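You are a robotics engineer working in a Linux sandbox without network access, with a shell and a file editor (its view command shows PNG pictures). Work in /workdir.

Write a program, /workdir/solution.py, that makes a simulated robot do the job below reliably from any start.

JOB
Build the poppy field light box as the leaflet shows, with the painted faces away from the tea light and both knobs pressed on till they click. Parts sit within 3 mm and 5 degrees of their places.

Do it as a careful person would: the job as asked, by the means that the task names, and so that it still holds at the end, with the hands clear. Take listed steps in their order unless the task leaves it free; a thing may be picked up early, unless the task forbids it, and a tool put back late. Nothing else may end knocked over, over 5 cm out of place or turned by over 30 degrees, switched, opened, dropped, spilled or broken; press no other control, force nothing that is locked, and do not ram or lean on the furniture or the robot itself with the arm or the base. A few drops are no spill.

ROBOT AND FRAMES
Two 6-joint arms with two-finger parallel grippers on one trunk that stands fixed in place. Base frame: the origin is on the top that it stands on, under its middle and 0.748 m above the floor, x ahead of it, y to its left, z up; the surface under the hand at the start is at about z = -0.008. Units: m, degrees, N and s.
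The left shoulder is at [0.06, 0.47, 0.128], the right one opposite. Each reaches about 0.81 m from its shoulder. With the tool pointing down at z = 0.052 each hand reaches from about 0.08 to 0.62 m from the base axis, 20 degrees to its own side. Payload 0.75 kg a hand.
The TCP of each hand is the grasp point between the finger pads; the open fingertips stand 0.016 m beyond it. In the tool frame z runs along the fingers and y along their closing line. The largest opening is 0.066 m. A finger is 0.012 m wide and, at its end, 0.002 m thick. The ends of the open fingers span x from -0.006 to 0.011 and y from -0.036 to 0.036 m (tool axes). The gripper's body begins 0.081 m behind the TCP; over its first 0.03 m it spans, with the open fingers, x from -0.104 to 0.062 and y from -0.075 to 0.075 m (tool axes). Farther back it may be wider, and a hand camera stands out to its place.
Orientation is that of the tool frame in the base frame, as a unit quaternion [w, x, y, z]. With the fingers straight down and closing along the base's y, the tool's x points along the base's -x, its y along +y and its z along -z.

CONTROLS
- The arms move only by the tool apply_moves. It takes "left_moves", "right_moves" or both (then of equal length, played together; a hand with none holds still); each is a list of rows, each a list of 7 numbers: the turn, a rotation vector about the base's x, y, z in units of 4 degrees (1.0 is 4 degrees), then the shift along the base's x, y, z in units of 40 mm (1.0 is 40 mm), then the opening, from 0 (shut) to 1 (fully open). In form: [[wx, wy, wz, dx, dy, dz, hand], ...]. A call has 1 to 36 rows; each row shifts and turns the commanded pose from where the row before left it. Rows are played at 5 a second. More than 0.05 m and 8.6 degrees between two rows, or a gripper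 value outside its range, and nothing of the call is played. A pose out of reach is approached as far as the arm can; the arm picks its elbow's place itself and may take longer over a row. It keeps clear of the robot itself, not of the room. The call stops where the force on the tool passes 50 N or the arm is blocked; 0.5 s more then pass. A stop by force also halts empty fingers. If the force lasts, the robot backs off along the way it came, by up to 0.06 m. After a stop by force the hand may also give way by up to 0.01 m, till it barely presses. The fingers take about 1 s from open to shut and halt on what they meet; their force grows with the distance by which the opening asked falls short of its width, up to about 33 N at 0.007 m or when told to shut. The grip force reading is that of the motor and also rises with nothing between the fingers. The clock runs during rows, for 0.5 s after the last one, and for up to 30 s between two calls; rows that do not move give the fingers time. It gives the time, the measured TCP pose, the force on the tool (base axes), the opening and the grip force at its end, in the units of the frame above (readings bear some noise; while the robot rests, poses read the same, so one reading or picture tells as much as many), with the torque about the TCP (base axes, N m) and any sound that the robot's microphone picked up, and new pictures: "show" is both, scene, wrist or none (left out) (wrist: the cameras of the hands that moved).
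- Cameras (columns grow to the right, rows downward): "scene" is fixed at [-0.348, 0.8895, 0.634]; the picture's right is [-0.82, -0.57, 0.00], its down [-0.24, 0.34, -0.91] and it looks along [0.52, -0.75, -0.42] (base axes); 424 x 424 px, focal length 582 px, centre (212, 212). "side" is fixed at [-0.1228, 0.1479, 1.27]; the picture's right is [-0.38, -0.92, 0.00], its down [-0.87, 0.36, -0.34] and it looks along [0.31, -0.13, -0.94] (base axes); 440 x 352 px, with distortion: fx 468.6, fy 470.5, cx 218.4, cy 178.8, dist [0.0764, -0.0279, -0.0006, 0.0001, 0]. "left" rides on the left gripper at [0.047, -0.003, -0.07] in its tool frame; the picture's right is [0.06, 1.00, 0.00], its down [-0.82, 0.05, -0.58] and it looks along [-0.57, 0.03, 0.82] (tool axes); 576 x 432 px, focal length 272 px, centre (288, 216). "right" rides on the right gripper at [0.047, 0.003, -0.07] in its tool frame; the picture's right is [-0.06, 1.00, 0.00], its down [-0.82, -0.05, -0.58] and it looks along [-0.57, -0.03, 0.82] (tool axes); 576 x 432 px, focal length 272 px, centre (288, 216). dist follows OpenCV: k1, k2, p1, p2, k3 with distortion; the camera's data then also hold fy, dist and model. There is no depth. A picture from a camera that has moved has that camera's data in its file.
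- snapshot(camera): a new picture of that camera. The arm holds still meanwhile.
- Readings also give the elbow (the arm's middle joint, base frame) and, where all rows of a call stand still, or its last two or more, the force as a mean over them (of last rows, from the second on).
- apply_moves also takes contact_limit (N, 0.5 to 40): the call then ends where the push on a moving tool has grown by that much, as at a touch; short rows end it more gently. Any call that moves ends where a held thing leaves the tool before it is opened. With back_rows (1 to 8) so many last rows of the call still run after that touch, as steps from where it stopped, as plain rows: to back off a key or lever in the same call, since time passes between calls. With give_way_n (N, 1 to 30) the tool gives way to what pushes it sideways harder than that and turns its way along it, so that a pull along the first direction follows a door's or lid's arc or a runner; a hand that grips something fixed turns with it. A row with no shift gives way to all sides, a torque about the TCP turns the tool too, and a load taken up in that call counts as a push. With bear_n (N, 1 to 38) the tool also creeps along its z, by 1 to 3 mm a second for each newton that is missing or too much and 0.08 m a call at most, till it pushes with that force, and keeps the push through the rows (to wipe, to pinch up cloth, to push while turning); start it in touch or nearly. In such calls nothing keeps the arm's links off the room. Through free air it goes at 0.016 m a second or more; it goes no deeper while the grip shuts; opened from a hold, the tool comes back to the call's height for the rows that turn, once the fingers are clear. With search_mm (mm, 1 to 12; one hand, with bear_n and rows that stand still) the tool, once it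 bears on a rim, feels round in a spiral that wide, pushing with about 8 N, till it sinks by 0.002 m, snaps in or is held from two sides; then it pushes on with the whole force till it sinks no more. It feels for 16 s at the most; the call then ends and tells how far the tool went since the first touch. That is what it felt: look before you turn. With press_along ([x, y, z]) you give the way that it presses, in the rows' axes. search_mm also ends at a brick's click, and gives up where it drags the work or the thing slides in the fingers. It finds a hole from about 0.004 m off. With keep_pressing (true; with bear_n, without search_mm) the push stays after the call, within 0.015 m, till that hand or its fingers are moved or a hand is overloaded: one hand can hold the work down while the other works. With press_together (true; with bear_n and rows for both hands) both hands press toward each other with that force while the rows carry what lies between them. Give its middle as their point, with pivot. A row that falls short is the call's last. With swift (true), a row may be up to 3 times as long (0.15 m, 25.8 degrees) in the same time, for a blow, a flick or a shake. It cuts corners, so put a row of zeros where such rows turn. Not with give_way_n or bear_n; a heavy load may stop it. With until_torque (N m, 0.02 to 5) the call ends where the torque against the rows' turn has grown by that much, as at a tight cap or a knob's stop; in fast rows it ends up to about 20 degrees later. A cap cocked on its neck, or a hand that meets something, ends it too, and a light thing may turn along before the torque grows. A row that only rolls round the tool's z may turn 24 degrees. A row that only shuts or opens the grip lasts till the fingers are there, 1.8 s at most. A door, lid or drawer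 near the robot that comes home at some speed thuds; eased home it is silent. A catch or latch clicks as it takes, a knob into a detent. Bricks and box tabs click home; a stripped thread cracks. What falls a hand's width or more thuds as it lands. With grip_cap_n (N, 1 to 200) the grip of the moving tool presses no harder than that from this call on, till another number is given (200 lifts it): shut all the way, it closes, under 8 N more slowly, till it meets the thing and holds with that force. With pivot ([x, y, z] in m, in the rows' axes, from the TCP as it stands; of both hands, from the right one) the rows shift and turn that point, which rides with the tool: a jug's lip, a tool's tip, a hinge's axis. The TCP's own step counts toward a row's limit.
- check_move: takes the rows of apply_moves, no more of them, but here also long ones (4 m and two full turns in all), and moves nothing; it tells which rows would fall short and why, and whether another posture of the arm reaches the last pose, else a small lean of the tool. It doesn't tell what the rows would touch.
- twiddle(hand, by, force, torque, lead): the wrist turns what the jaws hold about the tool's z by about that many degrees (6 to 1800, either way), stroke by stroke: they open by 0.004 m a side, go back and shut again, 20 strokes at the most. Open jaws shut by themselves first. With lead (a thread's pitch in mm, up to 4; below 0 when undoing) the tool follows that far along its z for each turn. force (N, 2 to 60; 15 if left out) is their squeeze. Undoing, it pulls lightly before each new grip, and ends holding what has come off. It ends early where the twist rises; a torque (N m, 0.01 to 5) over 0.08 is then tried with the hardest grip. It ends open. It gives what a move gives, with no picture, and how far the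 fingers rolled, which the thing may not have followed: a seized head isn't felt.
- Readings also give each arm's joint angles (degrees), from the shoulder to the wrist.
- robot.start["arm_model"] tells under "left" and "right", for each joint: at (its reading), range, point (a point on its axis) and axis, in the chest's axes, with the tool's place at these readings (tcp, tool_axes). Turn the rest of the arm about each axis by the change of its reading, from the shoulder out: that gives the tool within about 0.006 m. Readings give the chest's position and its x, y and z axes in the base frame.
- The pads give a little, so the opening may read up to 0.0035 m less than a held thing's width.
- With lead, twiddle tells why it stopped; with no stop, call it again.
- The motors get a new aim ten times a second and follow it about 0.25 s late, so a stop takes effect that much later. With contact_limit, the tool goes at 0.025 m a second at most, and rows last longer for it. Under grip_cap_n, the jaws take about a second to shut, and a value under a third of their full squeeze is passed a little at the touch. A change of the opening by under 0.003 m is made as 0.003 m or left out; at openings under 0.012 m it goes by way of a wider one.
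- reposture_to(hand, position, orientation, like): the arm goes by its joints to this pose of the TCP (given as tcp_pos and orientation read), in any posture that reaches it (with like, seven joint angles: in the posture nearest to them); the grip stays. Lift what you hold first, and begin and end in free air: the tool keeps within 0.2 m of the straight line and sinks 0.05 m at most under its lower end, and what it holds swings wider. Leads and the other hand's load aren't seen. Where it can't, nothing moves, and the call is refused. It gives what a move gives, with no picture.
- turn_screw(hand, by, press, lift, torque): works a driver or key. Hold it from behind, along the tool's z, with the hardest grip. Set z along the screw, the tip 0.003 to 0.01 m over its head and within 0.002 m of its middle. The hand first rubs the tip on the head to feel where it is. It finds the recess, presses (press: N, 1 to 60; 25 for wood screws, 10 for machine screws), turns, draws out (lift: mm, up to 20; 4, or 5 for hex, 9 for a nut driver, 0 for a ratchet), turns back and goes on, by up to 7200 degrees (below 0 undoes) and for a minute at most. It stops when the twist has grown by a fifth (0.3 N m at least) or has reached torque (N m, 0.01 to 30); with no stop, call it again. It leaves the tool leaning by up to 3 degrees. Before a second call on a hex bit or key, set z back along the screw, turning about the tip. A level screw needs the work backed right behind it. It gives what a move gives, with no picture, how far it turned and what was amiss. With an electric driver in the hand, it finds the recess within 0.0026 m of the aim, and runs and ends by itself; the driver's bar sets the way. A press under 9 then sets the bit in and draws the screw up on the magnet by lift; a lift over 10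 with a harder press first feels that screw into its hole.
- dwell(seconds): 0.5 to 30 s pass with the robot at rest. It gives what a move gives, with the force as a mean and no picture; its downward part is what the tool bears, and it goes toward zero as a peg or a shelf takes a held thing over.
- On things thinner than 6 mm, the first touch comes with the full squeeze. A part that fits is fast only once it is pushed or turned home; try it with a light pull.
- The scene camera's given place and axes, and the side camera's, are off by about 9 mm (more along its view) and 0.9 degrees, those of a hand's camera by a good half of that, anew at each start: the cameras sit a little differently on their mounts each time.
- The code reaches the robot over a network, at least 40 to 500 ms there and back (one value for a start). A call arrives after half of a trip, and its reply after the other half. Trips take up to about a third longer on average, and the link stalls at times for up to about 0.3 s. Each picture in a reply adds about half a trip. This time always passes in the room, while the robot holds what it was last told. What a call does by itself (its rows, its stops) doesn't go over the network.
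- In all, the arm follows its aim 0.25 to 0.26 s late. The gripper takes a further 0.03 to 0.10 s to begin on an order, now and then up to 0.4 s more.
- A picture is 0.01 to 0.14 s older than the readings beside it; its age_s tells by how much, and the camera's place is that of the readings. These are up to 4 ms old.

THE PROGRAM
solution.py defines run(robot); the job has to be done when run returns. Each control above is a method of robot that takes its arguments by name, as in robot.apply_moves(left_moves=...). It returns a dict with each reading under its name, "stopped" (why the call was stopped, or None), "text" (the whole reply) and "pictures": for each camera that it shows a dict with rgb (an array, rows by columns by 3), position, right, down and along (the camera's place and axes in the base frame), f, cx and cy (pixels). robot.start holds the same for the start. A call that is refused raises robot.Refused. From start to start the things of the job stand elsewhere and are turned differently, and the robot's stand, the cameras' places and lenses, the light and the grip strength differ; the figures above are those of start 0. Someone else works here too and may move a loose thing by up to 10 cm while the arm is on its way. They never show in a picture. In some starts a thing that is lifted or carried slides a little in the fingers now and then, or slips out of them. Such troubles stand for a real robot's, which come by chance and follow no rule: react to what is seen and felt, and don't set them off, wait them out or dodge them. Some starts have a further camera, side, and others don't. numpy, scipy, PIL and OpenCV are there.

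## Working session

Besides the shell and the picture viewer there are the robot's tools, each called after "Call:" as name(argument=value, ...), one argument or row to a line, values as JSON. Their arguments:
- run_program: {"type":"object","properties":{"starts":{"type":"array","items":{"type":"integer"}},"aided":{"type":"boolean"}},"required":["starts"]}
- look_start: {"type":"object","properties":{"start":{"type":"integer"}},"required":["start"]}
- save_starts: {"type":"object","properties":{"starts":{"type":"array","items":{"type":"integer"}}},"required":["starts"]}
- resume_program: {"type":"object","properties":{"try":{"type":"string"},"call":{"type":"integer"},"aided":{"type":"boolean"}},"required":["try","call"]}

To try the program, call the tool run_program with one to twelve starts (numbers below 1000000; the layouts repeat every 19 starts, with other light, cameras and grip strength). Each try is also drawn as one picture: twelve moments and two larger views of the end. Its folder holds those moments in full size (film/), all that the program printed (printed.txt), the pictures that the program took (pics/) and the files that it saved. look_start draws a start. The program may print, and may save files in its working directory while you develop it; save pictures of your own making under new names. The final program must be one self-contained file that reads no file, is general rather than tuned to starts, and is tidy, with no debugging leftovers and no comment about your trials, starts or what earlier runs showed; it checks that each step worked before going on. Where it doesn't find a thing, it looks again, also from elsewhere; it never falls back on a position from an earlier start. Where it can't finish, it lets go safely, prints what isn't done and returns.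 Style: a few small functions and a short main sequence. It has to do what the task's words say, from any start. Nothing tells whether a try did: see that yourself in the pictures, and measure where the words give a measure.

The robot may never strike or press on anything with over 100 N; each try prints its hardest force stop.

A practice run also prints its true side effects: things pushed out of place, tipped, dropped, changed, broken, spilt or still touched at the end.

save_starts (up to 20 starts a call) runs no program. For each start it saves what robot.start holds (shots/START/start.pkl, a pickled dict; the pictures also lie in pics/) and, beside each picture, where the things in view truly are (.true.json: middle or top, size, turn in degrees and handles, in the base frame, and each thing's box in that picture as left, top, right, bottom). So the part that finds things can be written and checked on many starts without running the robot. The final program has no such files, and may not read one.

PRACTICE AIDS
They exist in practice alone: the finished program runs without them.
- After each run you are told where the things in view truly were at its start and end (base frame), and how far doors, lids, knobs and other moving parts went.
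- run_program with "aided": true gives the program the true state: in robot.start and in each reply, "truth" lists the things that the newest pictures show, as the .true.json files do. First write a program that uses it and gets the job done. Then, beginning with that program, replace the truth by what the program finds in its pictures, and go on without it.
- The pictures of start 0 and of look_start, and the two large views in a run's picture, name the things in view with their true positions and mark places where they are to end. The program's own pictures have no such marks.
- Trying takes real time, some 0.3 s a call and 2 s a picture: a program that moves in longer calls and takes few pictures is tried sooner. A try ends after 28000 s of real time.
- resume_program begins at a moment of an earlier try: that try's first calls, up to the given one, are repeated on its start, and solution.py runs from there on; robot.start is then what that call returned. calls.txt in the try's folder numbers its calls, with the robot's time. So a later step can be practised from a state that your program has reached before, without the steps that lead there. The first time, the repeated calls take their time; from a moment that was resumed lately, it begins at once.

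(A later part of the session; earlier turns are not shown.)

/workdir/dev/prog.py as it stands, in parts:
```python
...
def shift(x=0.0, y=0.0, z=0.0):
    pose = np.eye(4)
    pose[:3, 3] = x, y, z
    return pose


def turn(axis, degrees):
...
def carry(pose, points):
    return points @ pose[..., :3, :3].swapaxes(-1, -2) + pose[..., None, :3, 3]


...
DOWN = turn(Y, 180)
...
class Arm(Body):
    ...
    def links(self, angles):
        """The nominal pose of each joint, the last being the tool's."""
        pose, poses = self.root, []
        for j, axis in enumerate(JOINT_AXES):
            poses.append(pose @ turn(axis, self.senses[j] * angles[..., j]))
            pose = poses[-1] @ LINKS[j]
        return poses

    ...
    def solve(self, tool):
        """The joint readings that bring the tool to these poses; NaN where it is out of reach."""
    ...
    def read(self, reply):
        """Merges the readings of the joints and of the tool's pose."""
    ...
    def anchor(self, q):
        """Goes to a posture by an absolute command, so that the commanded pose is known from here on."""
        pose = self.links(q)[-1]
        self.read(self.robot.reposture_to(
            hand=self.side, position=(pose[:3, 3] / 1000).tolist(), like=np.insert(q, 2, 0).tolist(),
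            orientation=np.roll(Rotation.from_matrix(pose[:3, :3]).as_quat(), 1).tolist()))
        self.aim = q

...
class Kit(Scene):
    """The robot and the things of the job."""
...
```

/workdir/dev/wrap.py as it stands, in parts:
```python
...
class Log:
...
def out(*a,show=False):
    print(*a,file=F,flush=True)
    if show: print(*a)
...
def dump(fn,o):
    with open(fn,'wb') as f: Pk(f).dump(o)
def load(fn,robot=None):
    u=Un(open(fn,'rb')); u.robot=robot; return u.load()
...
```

```bash
cd /workdir; cat src/h_handle.py src/z_main.py; cat dev/wrap.py; cat dev/sol_wrap.py dev/build.sh dev/brief.sh
```

```text
# ---------------------------------------------------------------- handling

def sliding(part, degrees, mm):
    """The uncertainty of a held part: the pads leave it free to shift and turn between them."""
    pinch = inv(part.local) @ HANDLING[part.shape].pinch
    return spread((0.12 + degrees / 20, degrees, 0.08), (mm, 0.05, mm), pinch)


def search(kit, part):
    """Finds a thing that is not where it was last seen."""
    centre = part.pose()[:2, 3] if part.parent else kit.tray.local[:2, 3]
    part.known = False
    near, far = (kit.left, kit.right) if centre[1] > 60 else (kit.right, kit.left)
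    for arm, middle, size in (near, centre, 110), (kit.right, (280, -200), 220), (far, (280, 0), 220):
        if not (arm.load or part.known):
            if not arm.other().load:
                park(arm.other())
            find(kit, arm, [part], middle, size, 3)
    if not part.known:
        raise Trouble(f'the {part.name} was not found')


def pick(kit, arm, part, grasp):
    how = HANDLING[part.shape]
    park(arm.other())
    travel(arm, arm.solve(part.pose() @ grasp @ BACK), min(66, how.width + SLACK + 10))
    part.loosen(resting(part, 4, 1.5) if part.parent is kit.table else spread(1, 1))
    if not locate(part, [snap(arm)]):
        part.known = part.parent is kit.rack
        raise Trouble(f'the {part.name} has moved')
    tool = part.pose() @ grasp
    glide(arm, tool @ shift(z=-22), grip=how.width + SLACK)
    settle(arm, tool @ shift(z=-22), how.pinch[None, :3, 3], 1.5, 2)
    glide(arm, tool, 7)
    settle(arm, tool, how.pinch[None, :3, 3], 0.7, 3)
    arm.squeeze(0, grip_cap_n=how.force)
    if not -4.5 < arm.opening - how.width < 2.5 or arm.opening < 0.8:
        let_go(arm, part)
        raise Trouble(f'the {part.name} was missed')
    held = inv(grasp)
    held[[X, Z], 3] = part.pose_in(arm.tool)[[X, Z], 3]
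    part.hang(arm.tool, held, spread((1, 2, 0.6), (1.5, 0.6, 1.5), inv(held) @ how.pinch))
    arm.load = part
    glide(arm, shift(z=16) @ arm.tool.pose(), 4)
    rise(arm, CRUISE - part.pose()[2, 3])


def let_go(arm, part):
    arm.load = None
    arm.squeeze(HANDLING[part.shape].width + 7)
    glide(arm, arm.tool.pose() @ shift(z=-25), 6)
    glide(arm, arm.tool.pose() @ shift(z=-30))


def watch(kit, arm, part, place, heights):
    """Brings the other hand's camera to where it best sees the held part on its way down to the place."""
    postures = arm.solve(np.array(down(*heights)) @ place @ inv(part.local))
    here, saved = arm.q, kit.save()
    part.loosen(sliding(part, 3, 3))
    kit.base.loosen(resting(kit.base, 1, 2))

    def merit(view):
        total = 0
        for arm.q in postures[[0, -1]]:
            total += information(view, [part, kit.base]) / 2
        arm.q = here
        return total

    arm.claims = list(postures)
    try:
        look(arm.other(), place[:3, 3] + (0, 0, heights[-1] / 2 + 15), merit, (170, 300), (8, 50), shoot=False)
    finally:
        arm.claims = []
        kit.restore(saved)


def check_base(kit, views):
    """Updates the base's pose; a base that has been moved is found again."""
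    for degrees, mm in (0.25, 0.4), (2.5, 4):
        kit.base.loosen(resting(kit.base, degrees, mm))
        if locate(kit.base, views) or sum(len(view.edges_of(kit.base)) for view in views) < 40:
            return
    if not spot(kit, kit.base, views[0], kit.base.local[:2, 3], 110):
        kit.base.known = False
    raise Trouble('the base has moved')


def measure(kit, arm, part, own=False):
    """Updates the poses of the base and of the held part."""
    views = [snap(each) for each in (arm.other(), arm)[:1 + own]]
    check_base(kit, views)
    saved = kit.save()
    for degrees, mm in (2.5, 2), (10, 6):
        part.loosen(sliding(part, degrees, mm))
        if locate(part, views):
            return
    kit.restore(saved)
    raise Trouble(f'the {part.name} is not seen in the hand')


def offset(part, place):
    """How far the part's foot is from the place, at the most: sideways and upwards."""
    pose = part.pose()
    if part.shape in (LIGHT, KNOB):
        pose = pose @ turn(Z, -heading(inv(place) @ pose))
    foot = part.shape.skin[part.shape.skin[:, 2] == 0]
    misses = carry(pose, foot) - carry(place, foot)
    return norm(misses[:, :2], axis=1).max(), misses[:, 2].max()


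def lower(arm, part, place, tolerance=None):
    """Brings the held part to the place: trimmed to the tolerance where it is free, else slowly."""
    tool = place @ inv(part.local)
    glide(arm, tool, 8 if tolerance else 3.5, free=bool(tolerance))
    if tolerance:
        reach = part.shape.skin[:, 0].max() * (part.shape not in (LIGHT, KNOB))
        settle(arm, tool, carry(part.local, np.array([(-reach, 0, 0), (reach, 0, 0)])), tolerance)


def enter(kit, arm, part, parent, way):
    """Leads the held part along its way, given in the parent's frame. False as soon as it is seen to catch."""
    lower(arm, part, shift(z=2) @ parent.pose() @ way[0][0], 1.2)
    measure(kit, arm, part, own=True)
    lower(arm, part, parent.pose() @ way[0][0], 0.5)
    for stage in way[1:]:
        for pose in stage:
            lower(arm, part, parent.pose() @ pose, 1 if len(stage) > 3 and part.shape is WALL else None)
        measure(kit, arm, part)
        if max(offset(part, parent.pose() @ stage[-1])) > 3:
            return False
    return True


def fit(kit, arm, part, parent, seat):
    """Lowers the held part into its seat, or onto a free spot, and lets go."""
    if parent is kit.table:
        way = [[shift(z=7) @ seat], [shift(z=0.3) @ seat]]
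    else:
        way = [[seat @ pose for pose in stage] for stage in HANDLING[part.shape].way]
    place, hover, drop = parent.pose() @ seat, way[0][0][2, 3] - seat[2, 3], way[-1][-1][2, 3] - seat[2, 3]
    heights = np.linspace(hover + 4, max(hover + 16, CRUISE - place[2, 3]), 12)
    postures = arm.solve(np.array(down(*heights)) @ place @ inv(part.local))
    top = np.isfinite(strain(postures)).cumsum().argmax()
    travel(arm, postures[top])
    watch(kit, arm, part, place, np.linspace(drop, heights[top], 6))
    measure(kit, arm, part)
    for _ in range(5):
        if enter(kit, arm, part, parent, way):
            part.hang(parent, seat, spread(1, (0.7, 0.7, 3)) if parent.shape else resting(part, 3, 2))
            return let_go(arm, part)
        glide(arm, shift(z=hover + 3 - (part.pose()[2, 3] - place[2, 3])) @ arm.tool.pose(), 6)
    raise Trouble(f'the {part.name} does not go in')


def press(kit, part, point, force):
    """Presses straight down on a point of the part with the tips of the shut fingers. True if something clicks."""
    tips = shift(*carry(part.pose(), np.array([point]))[0])
    tools = np.array([tips @ turn(Z, bearing) @ turn(Y, tilt) @ turn(Z, roll) @ DOWN @ shift(z=-TIP)
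                      for tilt in (0, 8, 16, 24, 32) for bearing in ROUND for roll in range(0, 360, 45)])
    options = []
    for arm in kit.arms:
        postures = arm.solve(np.array(down(0, 35))[:, None] @ tools)
        costs = strain(postures).sum(0) + 12 * (1 + tools[:, 2, 2])
        able = np.isfinite(costs)
        if able.any():
            gaps = clearance(arm, postures[:, able], 0, [part], alone=True).min(0)
            options += zip(costs[able] + np.exp(1 - gaps / 3), itertools.repeat(arm), tools[able])
    cost, arm, tool = min(options, key=lambda option: option[0], default=(np.inf, None, None))
    if cost > 9:
        raise Trouble(f'no way to press the {part.name}')
    park(arm.other())
    travel(arm, arm.solve(shift(z=35) @ tool), 0)
    check_base(kit, [snap(arm)])
    tool = shift(*carry(part.pose(), np.array([point]))[0] - tips[:3, 3]) @ tool
    glide(arm, shift(z=4) @ tool, 6)
    settle(arm, shift(z=4) @ tool, np.array([(0, 0, TIP)]), 0.7)
    reply = arm.send([arm.aim] * 10, 0, bear_n=force, press_along=[0, 0, -1])
    arm.send(arm.solve(np.array(down(*range(4, 50, 5))) @ arm.parent.local @ arm.links(arm.aim + arm.local)[-1]), 0)
    arm.anchor(arm.solve(shift(z=35) @ tool))
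    park(arm)
    return 'click' in reply['text']


def inspect(kit, part, seat, view=None):
    """Measures a part that has been let go over its seat. Returns its offset."""
    for arm in kit.arms * 2:
        if view is None:
            park(arm.other())
            view = look(arm, part.middle(), lambda view: information(view, [part, kit.base]), (160, 280), (8, 70))
        check_base(kit, [view])
        if len(view.edges_of(part)) > 25 and locate(part, [view]):
            return offset(part, kit.base.pose() @ seat)
        view = None
    part.known = False
    raise Trouble(f'the {part.name} is not seen in its place')


def install(kit, part, seat):
    for attempt in range(8):
        try:
            if not kit.base.known:
                search(kit, kit.base)
            if not part.known:
                search(kit, part)
            if not any(arm.load for arm in kit.arms):
                arm, grasp, parent, place = plan(kit, part, seat)
                pick(kit, arm, part, grasp)
            fit(kit, arm, part, parent, place)
            if parent is not kit.base:
                locate(part, [snap(arm.other())])
                park(arm)
                continue
            aside, above = inspect(kit, part, place, snap(arm.other()))
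            park(arm)
            if part.shape is KNOB:
                for force in 20, 36:
                    if press(kit, part, (0, 0, 25), force):
                        break
                part.loosen(spread(1, (0.5, 0.5, 3)))
                inspect(kit, part, place)
            return
        except Trouble:
            for each in kit.arms:
                if each.load:
                    each.squeeze(0)
                    if each.opening < HANDLING[part.shape].width * 0.4:
                        raise
                    rise(each, CRUISE - part.pose()[2, 3])
    raise Trouble(f'the {part.name} is not in its place')


def steps(kit):
    yield kit.light, shift(0, 54, 10)
    for k, panel in enumerate(kit.panels):
        yield panel, shift(0, ROD_Y + 40 - 20 * k, DECK - 12)
    sides = sorted((-ROD_X, ROD_X), key=lambda x: -(kit.base.pose() @ (x, ROD_Y, 0, 1))[1])
    for wall, x in zip(sorted(kit.walls, key=lambda wall: -wall.local[1, 3]), sides):
        yield wall, shift(x, ROD_Y, DECK) @ turn(Z, 90)
    yield kit.roof, shift(0, ROD_Y, WALL_TOP)
    for knob, x in zip(kit.knobs, sides):
        yield knob, shift(x, ROD_Y, ROOF_TOP)


def run(robot):
    kit = Kit(robot)
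    survey(kit)
"""dev wrapper: logs calls and the state at each picture"""
import sys,time,pickle,traceback,importlib,os
sys.path.insert(0,'/workdir/dev')
import numpy as np, prog, dbg
from prog import *
T0=time.time(); C0=time.process_time()
class Log:
    def __init__(s,robot): s._r=robot; s.start=robot.start; s.Refused=robot.Refused; s.n=0; s.clock=0; s.pics=0
    def __getattr__(s,name):
        if name.startswith('_'): raise AttributeError(name)
        f=getattr(s._r,name)
        def g(**kw):
            o=f(**kw); s.n+=1; s.clock=o.get('clock',s.clock); s.pics+=name=='snapshot'
            extra=[l for l in o['text'].split('\n') if l and not l.startswith(('left','right','clock','chest','hardest','stops so'))] if name!='snapshot' else []
            if extra: out('   !',s.n,extra)
            CALLS.append((s.n,name,kw,{k:v for k,v in o.items() if k!='pictures'})); return o
        return g
CALLS=[]; R=None; F=None; EV=[0]
def out(*a,show=False):
    print(*a,file=F,flush=True)
    if show: print(*a)
class Pk(pickle.Pickler):
    def persistent_id(s,o):
        if isinstance(o,Log): return 'robot'
        if isinstance(o,Shape): return next(k for k,v in vars(prog).items() if v is o)
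class Un(pickle.Unpickler):
    robot=None
    def persistent_load(s,k): return s.robot if k=='robot' else getattr(prog,k)
def dump(fn,o):
    with open(fn,'wb') as f: Pk(f).dump(o)
def load(fn,robot=None):
    u=Un(open(fn,'rb')); u.robot=robot; return u.load()
prog.View.__getstate__=lambda s:{**s.__dict__,'cache':{},'rgb':s.rgb.astype(np.uint8)}
prog.View.__setstate__=lambda s,d:s.__dict__.update(d,rgb=np.float32(d['rgb']))
def hook(name,after=None,before=None):
    f=getattr(prog,name)
    def g(*a,**k):
        x=before(*a,**k) if before else None
        r=f(*a,**k)
        if after: after(r,x,*a,**k)
        return r
    setattr(prog,name,g)
def b_locate(body,views,guesses=(),*a,**k):
    EV[0]+=1; dump(f'ev{EV[0]:03d}.pkl',(body,views,guesses,a,k)); return time.process_time()
def a_locate(r,t,body,views,guesses=None,*a,**k):
    out(f'  ev{EV[0]:03d} c{R.n}','+'.join(v.arm.side[0] for v in views),'G%d'%len(guesses) if guesses else '','ok ' if r else 'BAD',dbg.say(body,body.parent),'on',body.parent and body.parent.name,'n',[len(v.edges_of(body)) for v in views],f'{time.process_time()-t:.1f}s')
def setup(robot):
    global R,F
    R=Log(robot); F=open('dev.txt','w')
    hook('locate',a_locate,b_locate)
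    hook('settle',lambda r,n,*a,**k: out(f'  settle {r:.2f} in {R.n-n}'),lambda *a,**k:R.n)
    hook('travel',lambda r,x,arm,goal,*a,**k: out(f'  travel c{R.n}',arm.side,arm.q.round(0),'err',(arm.q-goal).round(1)))
    ini=Trouble.__init__
    Trouble.__init__=lambda s,m:(out('  TROUBLE',R.n,m),ini(s,m))[0]
    return R
def finish():
    pickle.dump(CALLS,open('calls.pkl','wb')); out(f'calls {R.n} pics {R.pics} sim {R.clock:.0f} real {time.time()-T0:.0f} cpu {time.process_time()-C0:.0f}',show=True)
def truth_of(body):
    key={'base':'grooved','tea light':'tea light','roof':'roof','side wall':'side wall','knob':'knob','blue panel':'blue sky','purple panel':'purple hill','yellow panel':'wheat','red panel':'poppy p','green panel':'grass'}.get(body.name)
    ts=[t for t in (CALLS[-1][3].get('truth') or []) if key and key in t['name']] if CALLS else []
    if not ts: return None
    c=carry(body.pose(),body.shape.middle[None])[0]
    return min(ts,key=lambda t:norm(np.array(t['centre'])*1000-c))
def main(robot):
    import json
    cfg=json.load(open('/workdir/dev/cfg.json'))
    R=setup(robot)
    def lo(r,x,arm,part,place,tol=None):
        d=inv(place)@part.pose(); out(f' lower c{R.n} z{(inv(arm.scene.base.pose())@place)[2,3]:.1f} err',d[:3,3].round(1),np.degrees(twist_of(d)[:3]).round(1))
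    hook('lower',lo)
    hook('offset',lambda r,x,part,place: out(f' OFFSET c{R.n} {part.name} aside {r[0]:.1f} above {r[1]:.1f}'))
    hook('press',lambda r,x,kit,part,point,force: out(f' PRESS c{R.n} {part.name} {force} click {r}'))
    def pl(r,x,kit,part,seat):
        arm,g,par,p=r[:4]; out(f'PLAN c{R.n}',part.name,arm.side,'tilt %.0f/%.0f'%tuple(np.degrees(np.arccos(-.99999*(q@g)[2,2])) for q in (part.pose(),par.pose()@p)),par.name,p[:3,3].round())
    hook('plan',pl)
    def me(r,x,kit,arm,part,*a,**k):
        out(f' measure c{R.n} in base',part.pose_in(kit.base)[:3,3].round(1),'in tool',part.local[:3,3].round(1))
    hook('measure',me)
    sq=Arm.squeeze
    def squeeze(s,grip,**k):
        r=sq(s,grip,**k); out(f' squeeze c{R.n} {grip} -> {s.opening:.1f} F',r[s.side+'_finger_force']); return r
    Arm.squeeze=squeeze
    try:
        if cfg.get('state'):
            kit,done,start=load(cfg['state'],R); R.start=start; R.n=int(cfg['state'].split('state')[-1][:-4])
        else:
            kit=Kit(R); done=0
            prog.survey(kit)
            for b in kit.things(): out(dbg.say(b))
            for a in kit.arms: out(a.local,a.sag,a.play)
        todo=list(steps(kit))
        for i in range(done,cfg.get('upto',99)):
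            dump(f'state{R.n}.pkl',(kit,i,R.start))
            if i>=len(todo): break
            out(f'STEP {i} c{R.n}',todo[i][0].name)
            prog.install(kit,*todo[i])
        out('END')
    except Exception: out(traceback.format_exc()); print(traceback.format_exc()[-300:])
    finish()
import os, sys
os.environ['OMP_NUM_THREADS']=os.environ['OPENBLAS_NUM_THREADS']='1'
sys.path.insert(0,'/workdir/dev')
import wrap
def run(robot): wrap.main(robot)
#!/bin/bash
cd /workdir/src && cat [a-z]_*.py > /workdir/dev/prog.py
#!/bin/bash
# brief.sh run : key lines of each start's log
for d in /workdir/runs/$1*; do echo "== $d"; grep -E "STEP|PLAN|TROUBLE|OFFSET|PRESS|BAD|!|END|Error" $d/dev.txt | python -c "
import sys,re
o=''
for l in sys.stdin:
    l=l.strip()
    if l.startswith('STEP'): o+='\n'+l[5:]+': '
    elif l.startswith('PLAN'): o+=re.sub(r'PLAN c\d+ .* (l|r)(?:eft|ight) tilt (\S+) (\w+).*',r'[\1 \2 \3] ',l)
    elif l.startswith('OFFSET'): o+=re.sub(r'.*aside (\S+) above (\S+)',r'\1/\2 ',l)
    elif 'BAD' in l: o+=re.sub(r'(ev\d+) .*BAD (\w+).*match (\S+) .*n \[(.*)\].*',r'<\1 \2 \3 n\4> ',l)
    else: o+='{'+l[:150]+'} '
print(o[:${2:-3000}])"; done
```

```bash
cd /workdir; cat > dev/exp1.py <<'E'
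import sys; sys.path.insert(0,'/workdir/dev')
import wrap, pickle
from prog import *
def run(robot):
    R=wrap.Log(robot); wrap.F=open('dev.txt','w')
    kit=Kit(R); rng=np.random.default_rng(1); out=[]
    for arm,tool in ((kit.right,shift(250,-60,230)@turn(Z,20)@turn(Y,-15)@DOWN),(kit.right,shift(200,-30,220)@turn(Z,70)@turn(Y,-25)@DOWN),(kit.right,shift(300,-130,240)@turn(Z,-10)@DOWN)):
        kit.left.anchor(kit.left.solve(shift(280,300,270)@turn(Z,-35)@DOWN))
        arm.anchor(arm.solve(tool))
        cmd=arm.links(arm.aim)[-1].copy()
        def mv(tag,d,n,still):
            rows=[[0,0,0,*(np.array(d)/40/n).tolist(),1.0]]*n+[[0,0,0,0,0,0,1.0]]*still
            r=R.apply_moves(right_moves=rows); arm.read(r); cmd[:3,3]+=d
            out.append((tag,cmd.copy(),arm.q.copy(),arm.links(arm.q)[-1],arm.solve(cmd)))
        for i in range(7):
            mv('Aup',(0,0,14),3,1); mv('Adn',(0,0,-14),3,2)
        for i in range(8):
            d=rng.uniform(-1.5,1.5,2)
            mv('Bup',(*d,14),3,1); mv('Bdn',(0,0,-14),3,2)
        for i in range(6):
            mv('Cup',(0,0,14),3,1); mv('Cdn',(0,0,-14),12,2)
        for i in range(12): mv('D',(0,0,-1.5),1,1)
        for i in range(6):
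            rows=[[0,0,0,0,0,7/40,1.0]]*2+[[0,0,0,0,0,0,1.0]]*2+[[0,0,0,0,0,-3.5/40,1.0]]*4+[[0,0,0,0,0,0,1.0]]*2
            r=R.apply_moves(right_moves=rows); arm.read(r)
            out.append(('E',cmd.copy(),arm.q.copy(),arm.links(arm.q)[-1],arm.solve(cmd)))
    pickle.dump(out,open('exp.pkl','wb'))
E
cat > solution.py <<'E'
import os, sys
os.environ['OMP_NUM_THREADS']=os.environ['OPENBLAS_NUM_THREADS']='1'
sys.path.insert(0,'/workdir/dev')
import exp1
def run(robot): exp1.run(robot)
E
dev/build.sh
```

```text
(no output)
```

Call:
run_program(
  starts=[0],
)

```text
start 0: the program ran to its end; ended at 330 s after 186 calls; force stops 0; side effects: none; picture: runs/013_start0/film.png
truly, at the start (base frame, m): grooved base middle [0.262, 0.016, 0.055], turned -85.0 degrees; green grass panel middle [0.294, 0.231, 0.048], turned -85.0 degrees; red poppy panel middle [0.186, 0.221, 0.048], turned -85.0 degrees; yellow wheat panel middle [0.33, 0.234, 0.048], turned -85.0 degrees; purple hill panel middle [0.258, 0.227, 0.048], turned -85.0 degrees; blue sky panel middle [0.222, 0.224, 0.048], turned -85.0 degrees; side wall middle [0.358, -0.13, 0.042], turned -88.0 degrees; side wall middle [0.36, -0.182, 0.042], turned -88.0 degrees; case roof middle [0.225, -0.217, 0.01], turned -88.0 degrees; electric tea light middle [0.389, -0.266, 0.016], turned -88.0 degrees; dark wooden knob middle [0.353, -0.217, 0.007], turned 97.0 degrees; dark wooden knob middle [0.33, -0.295, 0.01], turned -88.0 degrees; light box leaflet middle [0.532, 0.031, 0.124], turned -89.0 degrees; cut-out board middle [0.258, 0.227, 0.001], turned -85.0 degrees; case parts board middle [0.293, -0.215, 0.0], turned -88.0 degrees; yellow t-shirt middle [0.343, 0.463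, 0.014], its own corners (two of the hem, then the upper outer ends) [[0.317, 0.414, -0.007], [0.285, 0.474, -0.007], [0.312, 0.51, -0.007], [0.414, 0.387, -0.007]], the middle of its top edge [0.334, 0.491, 0.022], 29% lying open
truly, at the end (base frame, m): grooved base middle [0.262, 0.016, 0.055], turned -85.0 degrees; green grass panel middle [0.294, 0.231, 0.048], turned -85.0 degrees; red poppy panel middle [0.186, 0.221, 0.048], turned -85.0 degrees; yellow wheat panel middle [0.33, 0.234, 0.048], turned -85.0 degrees; purple hill panel middle [0.258, 0.227, 0.048], turned -85.0 degrees; blue sky panel middle [0.222, 0.224, 0.048], turned -85.0 degrees; side wall middle [0.358, -0.13, 0.042], turned -88.0 degrees; side wall middle [0.36, -0.182, 0.042], turned -88.0 degrees; case roof middle [0.225, -0.217, 0.01], turned -88.0 degrees; electric tea light middle [0.389, -0.266, 0.016], turned -88.0 degrees; dark wooden knob middle [0.353, -0.217, 0.007], turned 97.0 degrees; dark wooden knob middle [0.33, -0.295, 0.01], turned -88.0 degrees; case parts board middle [0.293, -0.215, 0.0], turned -88.0 degrees; cut-out board middle [0.258, 0.227, 0.001], turned -85.0 degrees; yellow t-shirt middle [0.343, 0.463, 0.014], its own corners (two of the hem, then the upper outer ends) [[0.317, 0.414, -0.007], [0.285, 0.474, -0.007], [0.312, 0.51, -0.007], [0.414, 0.387, -0.007]], the middle of its top edge [0.334, 0.491, 0.022], 29% lying open; light box leaflet middle [0.532, 0.031, 0.124], turned -89.0 degrees
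```

```bash
cd /workdir/dev; cat > an20.py <<'E'
import pickle,sys
from prog import *
np.set_printoptions(linewidth=200,precision=2,suppress=True)
o=pickle.load(open(sys.argv[1],'rb'))
for tag,cmd,q,T,qc in o:
    if tag.endswith('up'): continue
    e=T[:3,3]-cmd[:3,3]; r=Rotation.from_matrix(T[:3,:3]@cmd[:3,:3].T).as_rotvec(degrees=True)
    foot=carry(T,np.array([(0,0,90.)]))[0]-carry(cmd,np.array([(0,0,90.)]))[0]
    print(tag,e,r,'dq',q-qc,'foot',foot[:2])
E
python an20.py ../runs/013_start0/exp.pkl | head -80
```

```text
Adn [ -0.37   2.13 -13.53] [-1.84  0.97  0.27] dq [-0.    1.72 -0.07  0.33  0.36 -0.35] foot [-1.88 -0.58]
Adn [ -0.66   1.68 -14.15] [-1.85  0.97  0.24] dq [ 0.01  1.62  0.18  0.33  0.22 -0.27] foot [-2.17 -1.05]
Adn [ -0.44   2.28 -11.9 ] [-1.68  0.93  0.33] dq [-0.    1.63 -0.24  0.36  0.44 -0.42] foot [-1.9  -0.16]
Adn [ -0.6    2.09 -13.5 ] [-1.74  0.92  0.25] dq [ 0.03  1.62  0.08  0.31  0.2  -0.27] foot [-2.03 -0.46]
Adn [ -0.34   2.56 -11.53] [-1.6   0.88  0.28] dq [ 0.01  1.63 -0.31  0.34  0.42 -0.36] foot [-1.72  0.23]
Adn [ -0.43   2.11 -12.98] [-1.72  0.89  0.34] dq [ 0.01  1.6   0.    0.31  0.24 -0.38] foot [-1.83 -0.38]
Adn [ -0.15   2.49 -11.44] [-1.55  0.88  0.23] dq [-0.02  1.61 -0.29  0.34  0.38 -0.32] foot [-1.51  0.21]
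Bdn [ -0.04   1.48 -10.74] [-1.45  0.83  0.13] dq [-0.07  1.35 -0.06  0.33  0.3  -0.25] foot [-1.32 -0.67]
Bdn [ 1.23  1.31 -7.62] [-1.1   0.74  0.13] dq [-0.25  1.17 -0.37  0.39  0.4  -0.46] foot [ 0.09 -0.32]
Bdn [  0.82   1.   -10.17] [-1.34  0.78  0.09] dq [-0.19  1.25 -0.    0.33  0.22 -0.33] foot [-0.37 -1.01]
Bdn [-0.19  1.69 -9.55] [-1.3   0.69  0.27] dq [-0.02  1.23 -0.09  0.27  0.25 -0.34] foot [-1.28 -0.19]
Bdn [ -0.47   2.08 -11.27] [-1.56  0.83  0.19] dq [ 0.02  1.5  -0.17  0.29  0.37 -0.23] foot [-1.75 -0.22]
Bdn [ -1.32   1.84 -12.5 ] [-1.66  0.82  0.36] dq [ 0.13  1.43  0.17  0.25  0.19 -0.27] foot [-2.61 -0.55]
Bdn [ -0.58   1.65 -10.25] [-1.43  0.75  0.3 ] dq [ 0.02  1.3  -0.06  0.28  0.3  -0.34] foot [-1.76 -0.41]
Bdn [ -0.21   1.73 -10.71] [-1.44  0.78  0.16] dq [-0.02  1.37 -0.07  0.28  0.28 -0.23] foot [-1.41 -0.4 ]
Cdn [ -0.17   1.55 -11.33] [-1.49  0.78  0.26] dq [-0.03  1.35  0.06  0.29  0.19 -0.33] foot [-1.39 -0.63]
Cdn [ -0.06   1.87 -10.49] [-1.37  0.75  0.22] dq [-0.04  1.35 -0.08  0.29  0.23 -0.3 ] foot [-1.23 -0.14]
Cdn [ -0.23   1.23 -12.  ] [-1.57  0.84  0.15] dq [-0.05  1.37  0.15  0.3   0.2  -0.23] foot [-1.52 -1.11]
Cdn [ -0.13   1.23 -13.08] [-1.58  0.84  0.16] dq [-0.06  1.37  0.35  0.3  -0.   -0.22] foot [-1.43 -1.11]
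Cdn [ -0.36   1.13 -13.38] [-1.62  0.85  0.22] dq [-0.03  1.36  0.43  0.29 -0.03 -0.25] foot [-1.68 -1.25]
Cdn [ -0.04   1.6  -11.7 ] [-1.46  0.78  0.22] dq [-0.05  1.35  0.13  0.29  0.09 -0.29] foot [-1.26 -0.53]
D [ -0.29   1.14 -13.01] [-1.58  0.86  0.2 ] dq [-0.05  1.36  0.36  0.31  0.01 -0.25] foot [-1.62 -1.2 ]
D [ -0.07   1.22 -13.11] [-1.57  0.85  0.22] dq [-0.08  1.39  0.34  0.31 -0.02 -0.3 ] foot [-1.39 -1.09]
D [ -0.19   0.78 -13.87] [-1.69  0.87  0.14] dq [-0.07  1.39  0.47  0.28 -0.02 -0.2 ] foot [-1.53 -1.73]
D [ -0.11   1.26 -13.18] [-1.56  0.83  0.23] dq [-0.06  1.4   0.34  0.3  -0.05 -0.29] foot [-1.41 -1.03]
D [ -0.15   1.59 -12.75] [-1.47  0.84  0.27] dq [-0.06  1.4   0.26  0.34 -0.06 -0.33] foot [-1.45 -0.54]
D [ -0.17   1.6  -12.57] [-1.47  0.82  0.14] dq [-0.04  1.42  0.2   0.31  0.   -0.19] foot [-1.43 -0.58]
D [ -0.36   1.27 -13.03] [-1.55  0.87  0.17] dq [-0.05  1.42  0.28  0.33  0.01 -0.23] foot [-1.71 -1.03]
D [ -0.4    1.21 -12.61] [-1.56  0.88  0.19] dq [-0.05  1.41  0.2   0.35  0.1  -0.27] foot [-1.77 -1.09]
D [ -0.32   1.17 -12.56] [-1.55  0.88  0.22] dq [-0.06  1.41  0.2   0.36  0.08 -0.31] foot [-1.68 -1.1 ]
D [ -0.11   1.36 -12.72] [-1.46  0.87  0.2 ] dq [-0.09  1.41  0.23  0.37 -0.04 -0.29] foot [-1.45 -0.78]
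D [ -0.23   1.28 -12.6 ] [-1.5   0.81  0.25] dq [-0.05  1.4   0.23  0.3  -0.01 -0.31] foot [-1.49 -0.91]
D [ -0.32   1.2  -12.9 ] [-1.5   0.83  0.27] dq [-0.05  1.39  0.3   0.33 -0.07 -0.33] foot [-1.62 -0.98]
E [ -0.39   0.85 -13.72] [-1.6   0.85  0.28] dq [-0.05  1.4   0.44  0.31 -0.11 -0.32] foot [-1.71 -1.48]
E [ -0.35   1.13 -12.92] [-1.53  0.84  0.21] dq [-0.04  1.41  0.28  0.32 -0.02 -0.27] foot [-1.65 -1.12]
E [ -0.4    0.52 -14.65] [-1.69  0.9   0.27] dq [-0.07  1.42  0.58  0.32 -0.17 -0.32] foot [-1.8  -1.96]
E [ -0.07   1.3  -12.2 ] [-1.45  0.78  0.16] dq [-0.06  1.39  0.17  0.28  0.01 -0.23] foot [-1.28 -0.84]
E [ -0.18   1.05 -13.22] [-1.54  0.8   0.23] dq [-0.05  1.4   0.35  0.28 -0.09 -0.28] foot [-1.42 -1.21]
E [ -0.18   1.07 -12.79] [-1.55  0.8   0.22] dq [-0.05  1.41  0.26  0.28  0.   -0.29] foot [-1.43 -1.2 ]
Adn [  1.31   0.6  -12.13] [-1.69  0.5  -0.09] dq [-0.13  1.41  0.05  0.    0.3  -0.05] foot [ 0.65 -1.85]
Adn [  0.6    0.83 -11.7 ] [-1.7   0.5  -0.03] dq [-0.03  1.41 -0.04 -0.01  0.4  -0.02] foot [-0.1  -1.62]
Adn [  0.53   0.73 -12.36] [-1.68  0.5  -0.02] dq [-0.03  1.39  0.13 -0.01  0.24 -0.02] foot [-0.17 -1.68]
Adn [  0.42   0.57 -12.59] [-1.69  0.5  -0.02] dq [-0.02  1.37  0.19 -0.01  0.21 -0.01] foot [-0.29 -1.86]
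Adn [  0.7    0.62 -11.87] [-1.67  0.48 -0.04] dq [-0.05  1.36  0.07 -0.02  0.31 -0.02] foot [ 0.03 -1.79]
Adn [  0.72   0.51 -11.87] [-1.68  0.48 -0.04] dq [-0.06  1.35  0.08 -0.02  0.32 -0.03] foot [ 0.05 -1.91]
Adn [  0.68   0.81 -11.55] [-1.56  0.46 -0.03] dq [-0.05  1.32  0.09 -0.01  0.22 -0.02] foot [ 0.04 -1.43]
Bdn [  1.05   0.78 -12.53] [-1.73  0.5  -0.03] dq [-0.1   1.46  0.06  0.    0.28 -0.08] foot [ 0.35 -1.71]
Bdn [  1.07   1.42 -11.97] [-1.64  0.51 -0.12] dq [-0.07  1.52 -0.1  -0.    0.3   0.04] foot [ 0.41 -0.96]
Bdn [ -0.18   1.07 -12.26] [-1.71  0.54 -0.11] dq [ 0.09  1.43  0.05 -0.07  0.31  0.21] foot [-0.89 -1.4 ]
Bdn [ 0.29  0.83 -9.22] [-1.43  0.42 -0.08] dq [ 0.02  1.18 -0.14 -0.06  0.45  0.1 ] foot [-0.26 -1.23]
Bdn [-0.59  0.45 -8.47] [-1.31  0.38 -0.06] dq [ 0.13  0.98  0.01 -0.11  0.38  0.21] foot [-1.09 -1.44]
Bdn [-0.23  0.88 -8.97] [-1.32  0.35 -0.05] dq [ 0.11  1.08 -0.03 -0.13  0.32  0.18] foot [-0.7  -1.02]
Bdn [ 0.93 -0.12 -7.99] [-1.18  0.32 -0.13] dq [-0.09  0.87  0.09 -0.06  0.27  0.04] foot [ 0.55 -1.84]
Bdn [ 0.73  0.65 -9.17] [-1.27  0.37 -0.14] dq [-0.04  1.08  0.03 -0.06  0.22  0.11] foot [ 0.29 -1.2 ]
Cdn [ 0.51  0.25 -9.93] [-1.4   0.38 -0.09] dq [-0.02  1.08  0.13 -0.08  0.24  0.08] foot [ 0.02 -1.78]
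Cdn [  0.43   0.23 -10.37] [-1.39  0.38 -0.08] dq [-0.01  1.07  0.23 -0.08  0.14  0.08] foot [-0.06 -1.79]
Cdn [ 0.62  0.87 -9.62] [-1.27  0.35 -0.09] dq [-0.01  1.11  0.07 -0.07  0.14  0.08] foot [ 0.18 -0.97]
Cdn [  0.67   0.56 -10.13] [-1.27  0.34 -0.09] dq [-0.03  1.07  0.22 -0.08  0.03  0.08] foot [ 0.23 -1.28]
Cdn [  0.61   0.41 -10.4 ] [-1.3   0.38 -0.13] dq [-0.03  1.07  0.26 -0.06  0.03  0.11] foot [ 0.14 -1.48]
Cdn [ 0.76  0.72 -9.88] [-1.24  0.36 -0.13] dq [-0.04  1.09  0.16 -0.06  0.05  0.11] foot [ 0.32 -1.09]
D [  0.74   0.7  -10.05] [-1.24  0.31 -0.08] dq [-0.03  1.08  0.2  -0.1  -0.    0.07] foot [ 0.34 -1.09]
D [ 0.66  0.46 -9.77] [-1.21  0.31 -0.08] dq [-0.03  1.02  0.23 -0.09 -0.    0.07] foot [ 0.27 -1.29]
D [ 0.73  0.6  -9.49] [-1.17  0.29 -0.08] dq [-0.03  1.02  0.19 -0.09 -0.    0.06] foot [ 0.36 -1.1 ]
D [ 0.59  0.44 -9.86] [-1.11  0.34 -0.11] dq [-0.04  0.98  0.33 -0.04 -0.14  0.09] foot [ 0.18 -1.18]
D [ 0.33  0.16 -9.54] [-1.21  0.32 -0.05] dq [-0.01  0.96  0.27 -0.07  0.03  0.06] foot [-0.1  -1.59]
D [ 0.4   0.19 -9.38] [-1.11  0.32 -0.04] dq [-0.03  0.92  0.32 -0.03 -0.08  0.01] foot [-0.03 -1.41]
D [ 0.6   0.27 -8.67] [-1.03  0.29 -0.05] dq [-0.05  0.88  0.25 -0.03 -0.06  0.  ] foot [ 0.22 -1.22]
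D [ 0.54  0.43 -7.81] [-0.99  0.28 -0.04] dq [-0.04  0.87  0.11 -0.02  0.05 -0.  ] foot [ 0.16 -0.99]
D [ 0.52  0.14 -8.18] [-0.97  0.28 -0.04] dq [-0.05  0.82  0.25 -0.02 -0.06 -0.01] foot [ 0.15 -1.26]
D [ 0.52  0.21 -7.73] [-0.91  0.24 -0.02] dq [-0.04  0.78  0.23 -0.03 -0.08 -0.02] foot [ 0.19 -1.1 ]
D [ 0.6   0.3  -6.95] [-0.88  0.23 -0.02] dq [-0.05  0.77  0.11 -0.03  0.03 -0.02] foot [ 0.29 -0.95]
D [ 0.58  0.06 -6.69] [-0.86  0.25 -0.04] dq [-0.07  0.72  0.13  0.    0.05 -0.04] foot [ 0.25 -1.18]
E [ 0.41 -0.13 -7.33] [-0.91  0.24 -0.01] dq [-0.04  0.72  0.24 -0.02 -0.02 -0.03] foot [ 0.08 -1.43]
E [ 0.48 -0.08 -7.26] [-0.89  0.23 -0.02] dq [-0.05  0.72  0.23 -0.03 -0.03 -0.03] foot [ 0.15 -1.36]
E [ 0.42 -0.18 -7.48] [-0.92  0.24 -0.02] dq [-0.05  0.72  0.26 -0.03 -0.02 -0.03] foot [ 0.08 -1.5 ]
E [ 0.51  0.04 -7.04] [-0.88  0.23 -0.02] dq [-0.05  0.73  0.17 -0.03  0.01 -0.03] foot [ 0.2  -1.22]
E [ 0.42 -0.18 -7.48] [-0.92  0.24 -0.02] dq [-0.05  0.72  0.26 -0.03 -0.02 -0.03] foot [ 0.08 -1.5 ]
E [ 0.47  0.25 -6.39] [-0.84  0.25 -0.02] dq [-0.05  0.72  0.06  0.01  0.08 -0.03] foot [ 0.13 -0.96]
Adn [ 0.51  0.31 -3.58] [-0.85  0.52  0.05] dq [ 0.    0.78 -0.39 -0.07  0.61 -0.06] foot [-0.31 -1.02]
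Adn [ 0.63  0.29 -4.62] [-0.89  0.58  0.03] dq [-0.03  0.82 -0.26 -0.04  0.5  -0.07] foot [-0.29 -1.11]
```

```bash
cd /workdir/dev; cat jdata.py t1.py t2.py; cat sub.py; cat ev.py; cat dbg.py; cat sim.py
```

```text
"""joint aims and readings of every call of some runs"""
from dbg import *
import glob,sys
class R: start=pickle.load(open('/workdir/shots/0/start.pkl','rb'))
def data(run):
    kit=Kit(R()); C=pickle.load(open(run+'/calls.pkl','rb')); D={'left':[],'right':[]}; P={}
    for n,name,kw,o in C:
        for arm in kit.arms:
            s=arm.side; q0=arm.q; aims=None
            if name=='reposture_to' and kw['hand']==s:
                p=shift(*np.multiply(kw['position'],1000)); p[:3,:3]=Rotation.from_quat(np.roll(kw['orientation'],-1)).as_matrix(); P[s]=p
            elif name=='apply_moves' and s+'_moves' in kw and s in P:
                ps=[P[s]]
                for r in kw[s+'_moves']:
                    p=ps[-1].copy(); p[:3,:3]=Rotation.from_rotvec(np.radians(r[:3])*4).as_matrix()@p[:3,:3]; p[:3,3]+=np.array(r[3:6])*40; ps.append(p)
                P[s]=ps[-1]; aims=arm.solve(np.array(ps))
            if name!='snapshot': arm.read(o)
            if aims is not None:
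                if 'bear_n' in kw or o['stopped']: P.pop(s)
                else: D[s].append(dict(n=n,aims=aims,q0=q0,q=arm.q,open=arm.opening,F=o[s+'_finger_force'],force=o[s+'_force']))
    return kit,D
from jdata import *
def feats(arm,q):
    P=arm.links(q); S=arm.screws(q)*180/np.pi
    pts=[carry(P[1],np.array([[30,0,150.]]))[0],carry(P[2],np.array([[0,0,150.]]))[0],carry(P[5],np.array([[-20,0,-120.]]))[0]]
    T=np.array([[ (np.cross(S[:3,j],p)+S[3:,j])[2]*(j<=lim) for j in range(6)] for p,lim in zip(pts,(1,2,5))])
    return (T*np.array([.8,.7,1.0])[:,None]).sum(0)/100
for run in ('012_start4','012_start7','012_start0'):
  kit,D=data('/workdir/runs/'+run)
  for arm in kit.arms:
    out=''
    for j in range(6):
        A=[];b=[];sm=[]
        for d in D[arm.side]:
            a=d['aims'][:,j]; dq=d['q'][j]-d['q0'][j]; w=np.sign(dq)
            if abs(dq)<.35 or w*(a[-1]-a[0])<.35 or (w*(a-a[-1])).max()>.02: continue
            if d['F']>3 and len(a)<8 and len(a)>3: continue
            g=feats(arm,d['q'])[j]; A.append([1,w,g,w*abs(g)]); b.append(a[-1]-d['q'][j]); sm.append(len(a)<=3)
        A=np.array(A); b=np.array(b); sm=np.array(sm); x=np.linalg.lstsq(np.vstack([A,np.eye(4)*.3]),np.r_[b,0,0,0,0],rcond=None)[0]; r=b-A@x
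        x2=np.linalg.lstsq(A[:,:2],b,rcond=None)[0]; r2=b-A[:,:2]@x2
        out+=f'\n   j{j} n{len(b)} {x.round(2)} sd {r.std():.2f} small {r[sm].std():.2f} big {r[~sm].std():.2f} | const {x2.round(2)} sd {r2.std():.2f} g {A[:,2].min():.1f}..{A[:,2].max():.1f}'
    print(run,arm.side,out)
from jdata import *
kit=Kit(R()); arm=kit.left
for run in ('010','011'):
    D=pickle.load(open(f'/workdir/runs/{run}_start7/D.pkl','rb')); print(run,D[0][1][0].round())
    last=None
    for name,aims,qs in D:
        if name in('same','j0','j4') :
            A,Q=arm.links(aims[0])[-1],arm.links(qs[0])[-1]; tw=Rotation.from_matrix((Q@inv(A))[:3,:3]).as_rotvec(degrees=True)
            print(name,' '.join('%5.2f'%v for v in qs[0]-D[0][1][0]),' |',' '.join('%5.1f'%v for v in (Q-A)[:3,3]),' '.join('%5.2f'%v for v in tw))
def sub(fn, a, b, n=1):
    fn='/workdir/'+fn; s=open(fn).read(); assert s.count(a)>=1, (fn,a); open(fn,'w').write(s.replace(a,b) if n==0 else s.replace(a,b,n))
def swap(fn, start, end, new):
    fn='/workdir/'+fn; s=open(fn).read(); a=s.index(start); b=s.index(end,a+1) if end else len(s); open(fn,'w').write(s[:a]+new+s[b:])
"""ev.py run:ev ... : refit and show"""
from wrap import *
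from dbg import *
import glob
ims=[]; half=90; refit=True; sc=2; gamma=.7; allb=False
for a in sys.argv[1:]:
    if a[0]=='-':
        if a=='-n': refit=False
        elif a=='-a': allb=True
        elif a[1]=='s': sc=float(a[2:])
        else: half=int(a[1:])
        continue
    r,es=a.split(':')
    for e in es.split(','):
        body,views,guesses,aa,k=load(glob.glob(f'/workdir/runs/*{r}/ev{int(e):03d}.pkl')[0])
        if refit:
            k['need']=0.05; locate(body,views,guesses,*aa,**k)
        print(r,e,say(body,body.parent))
        for v in views: ims.append(overlay(v,None if allb else [body],sc,(body,half) if half else None,gamma))
montage(ims,'m.png',min(len(ims),max(1,int(1500//ims[0].shape[1]))))
import numpy as np, cv2, pickle
import prog
from prog import *
np.set_printoptions(linewidth=200,suppress=True,precision=2)
def overlay(view,bodies=None,sc=2,crop=None,gamma=1):
    sc_=sc; im=(255*(view.rgb/255)**gamma).astype(np.uint8)[:,:,::-1]; im=cv2.resize(im,None,fx=sc,fy=sc,interpolation=cv2.INTER_CUBIC)
    scene=view.arm.scene
    for b in bodies or scene.things():
        rows=view.edges_of(b)
        if not len(rows): continue
        u,n,_=view.slopes(b.pose_in(view.camera),rows); gap,st=view.nearest_edges(u,n,1.5)
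        for p,g,s in zip(u,gap,st):
            col=(0,255,0) if s>3 and abs(g)<.8 else (0,0,255) if s>3 else (255,0,255)
            cv2.circle(im,tuple(np.round((p+.5)*sc*16-8).astype(int)),int(11+3*sc),col,-1,cv2.LINE_AA,4)
    if crop is not None:
        c=view.pixels(carry(crop[0].pose_in(view.camera),crop[0].shape.middle[None]))[0].clip(0,view.size); h=int(crop[1]*sc)
        im=np.pad(im,((h,h),(h,h),(0,0))); x,y=(c*sc).astype(int); im=im[y:y+2*h,x:x+2*h]
    return im[::-1,::-1].copy()
def montage(ims,fn='m.png',cols=3,sc=1):
    H=max(i.shape[0] for i in ims); W=max(i.shape[1] for i in ims); ims=[np.pad(i,((0,H-i.shape[0]),(0,W-i.shape[1]),(0,0))) for i in ims]
    while len(ims)%cols: ims.append(ims[0]*0)
    im=np.vstack([np.hstack(ims[i:i+cols]) for i in range(0,len(ims),cols)])
    cv2.imwrite(fn,im if sc==1 else cv2.resize(im,None,fx=sc,fy=sc,interpolation=cv2.INTER_AREA))
def say(b,ref=None):
    T=b.pose() if ref is None else b.pose_in(ref); return f"{b.name} {T[:3,3].round(1)} yaw {heading(T):.1f} tilt {np.degrees(np.arccos(min(1,T[2,2]))):.1f} match {getattr(b,'match',0):.2f}"
"""kinematic dry run of the planner on the true layouts"""
from dbg import *
import os,json,sys,time,glob
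def make(n):
    class R:
        start=pickle.load(open(f'/workdir/shots/{n}/start.pkl','rb'))
        def snapshot(s,camera): return s.start
    kit=Kit(R()); T={}
    for f in glob.glob(f'/workdir/shots/{n}/pics/*.true.json'):
        for t in json.load(open(f))['things']: T[t['name'],tuple(t['centre'])]=t
    T=list(T.values()); z0=[t for t in T if t['name']=='grooved base'][0]['foot_top_z'][0]*1000; kit.table.local=shift(z=z0)
    def get(name): return [t for t in T if name in t['name']]
    def P(t,z): return shift(t['centre'][0]*1000,t['centre'][1]*1000,z)@turn(Z,t['yaw'])
    def put(b,p,par=None): b.hang(par or kit.table,p,spread(.1,.3)); b.known=True
    put(kit.base,P(get('grooved')[0],0)); put(kit.tray,P(get('case parts')[0],0)); put(kit.rack,P(get('cut-out')[0],0)); kit.rack.shape=RACK
    put(kit.leaflet,P(get('leaflet')[0],0)@shift(y=-96.5)); put(kit.light,P(get('tea light')[0],6)); put(kit.roof,P(get('roof')[0],6))
    for b,c in zip(kit.panels,PAINTS): put(b,inv(kit.rack.local)@P(get(c+' ')[-1] if c!='yellow' else get('wheat')[0],6),kit.rack); b.name=c
    for b,t in zip(kit.walls,get('side wall')): put(b,P(t,6)@turn(Z,90))
    for b,t in zip(kit.knobs,get('knob')): put(b,P(t,6) if t['tilt']<40 else P(t,6)@shift(-12,0,8)@turn(Y,83.2))
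    for a in kit.arms: a.q=a.solve(shift(280,300*a.sign,270)@turn(Z,-35*a.sign)@DOWN); kit.covariance[a.slot]*=.01; kit.covariance[a.camera.slot]*=.01
    return kit
def follow(s,path,grip=None,free=True):
    assert np.isfinite(path).all(); s.q=path[-1]
    if grip is not None: s.grip=s.opening=grip
def squeeze(s,grip,**k): s.grip=grip; s.opening=grip if grip else HANDLING[CUR[0].shape].width
Arm.send=lambda s,aims,grip,**k:{'text':'click'}
Arm.anchor=lambda s,q:follow(s,[q])
Arm.follow=follow; Arm.squeeze=squeeze; CUR=[0]
def loc(body,views,*a,**k):
    N.append(sum(len(v.edges_of(body)) for v in views)); return True
prog.locate=loc; N=[]
P0=prog.plan
def plan_(kit,part,seat):
    t=time.time(); r=P0(kit,part,seat); arm,g,par,pl=r; a=(part.pose()@g)[2,2]; b=(par.pose()@pl@g)[2,2]
    print(f"{part.name[:2]}:{arm.side[0]}{np.degrees(np.arccos(-a*.99999)):.0f}/{np.degrees(np.arccos(-b*.99999)):.0f}"+('' if par is kit.base else '>'+str(pl[:2,3].round().astype(int))),end=' ',flush=True); return r
prog.plan=plan_
ini=Trouble.__init__; Trouble.__init__=lambda s,m:(print('[',m,']',end=' '),ini(s,m))[0]
if __name__=='__main__':
  for n in map(int,sys.argv[1:]):
    kit=make(n); t=time.time(); print(n,end=': ')
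    try:
        for i,(part,seat) in enumerate(list(steps(kit))):
            CUR[0]=part
            if i<int(os.environ.get('FROM',0)): part.hang(kit.base,seat,spread(.1,.1))
            else: install(kit,part,seat)
    except Trouble as e: print('FAILED',end='')
    print(f'{time.time()-t:.0f}s')
```

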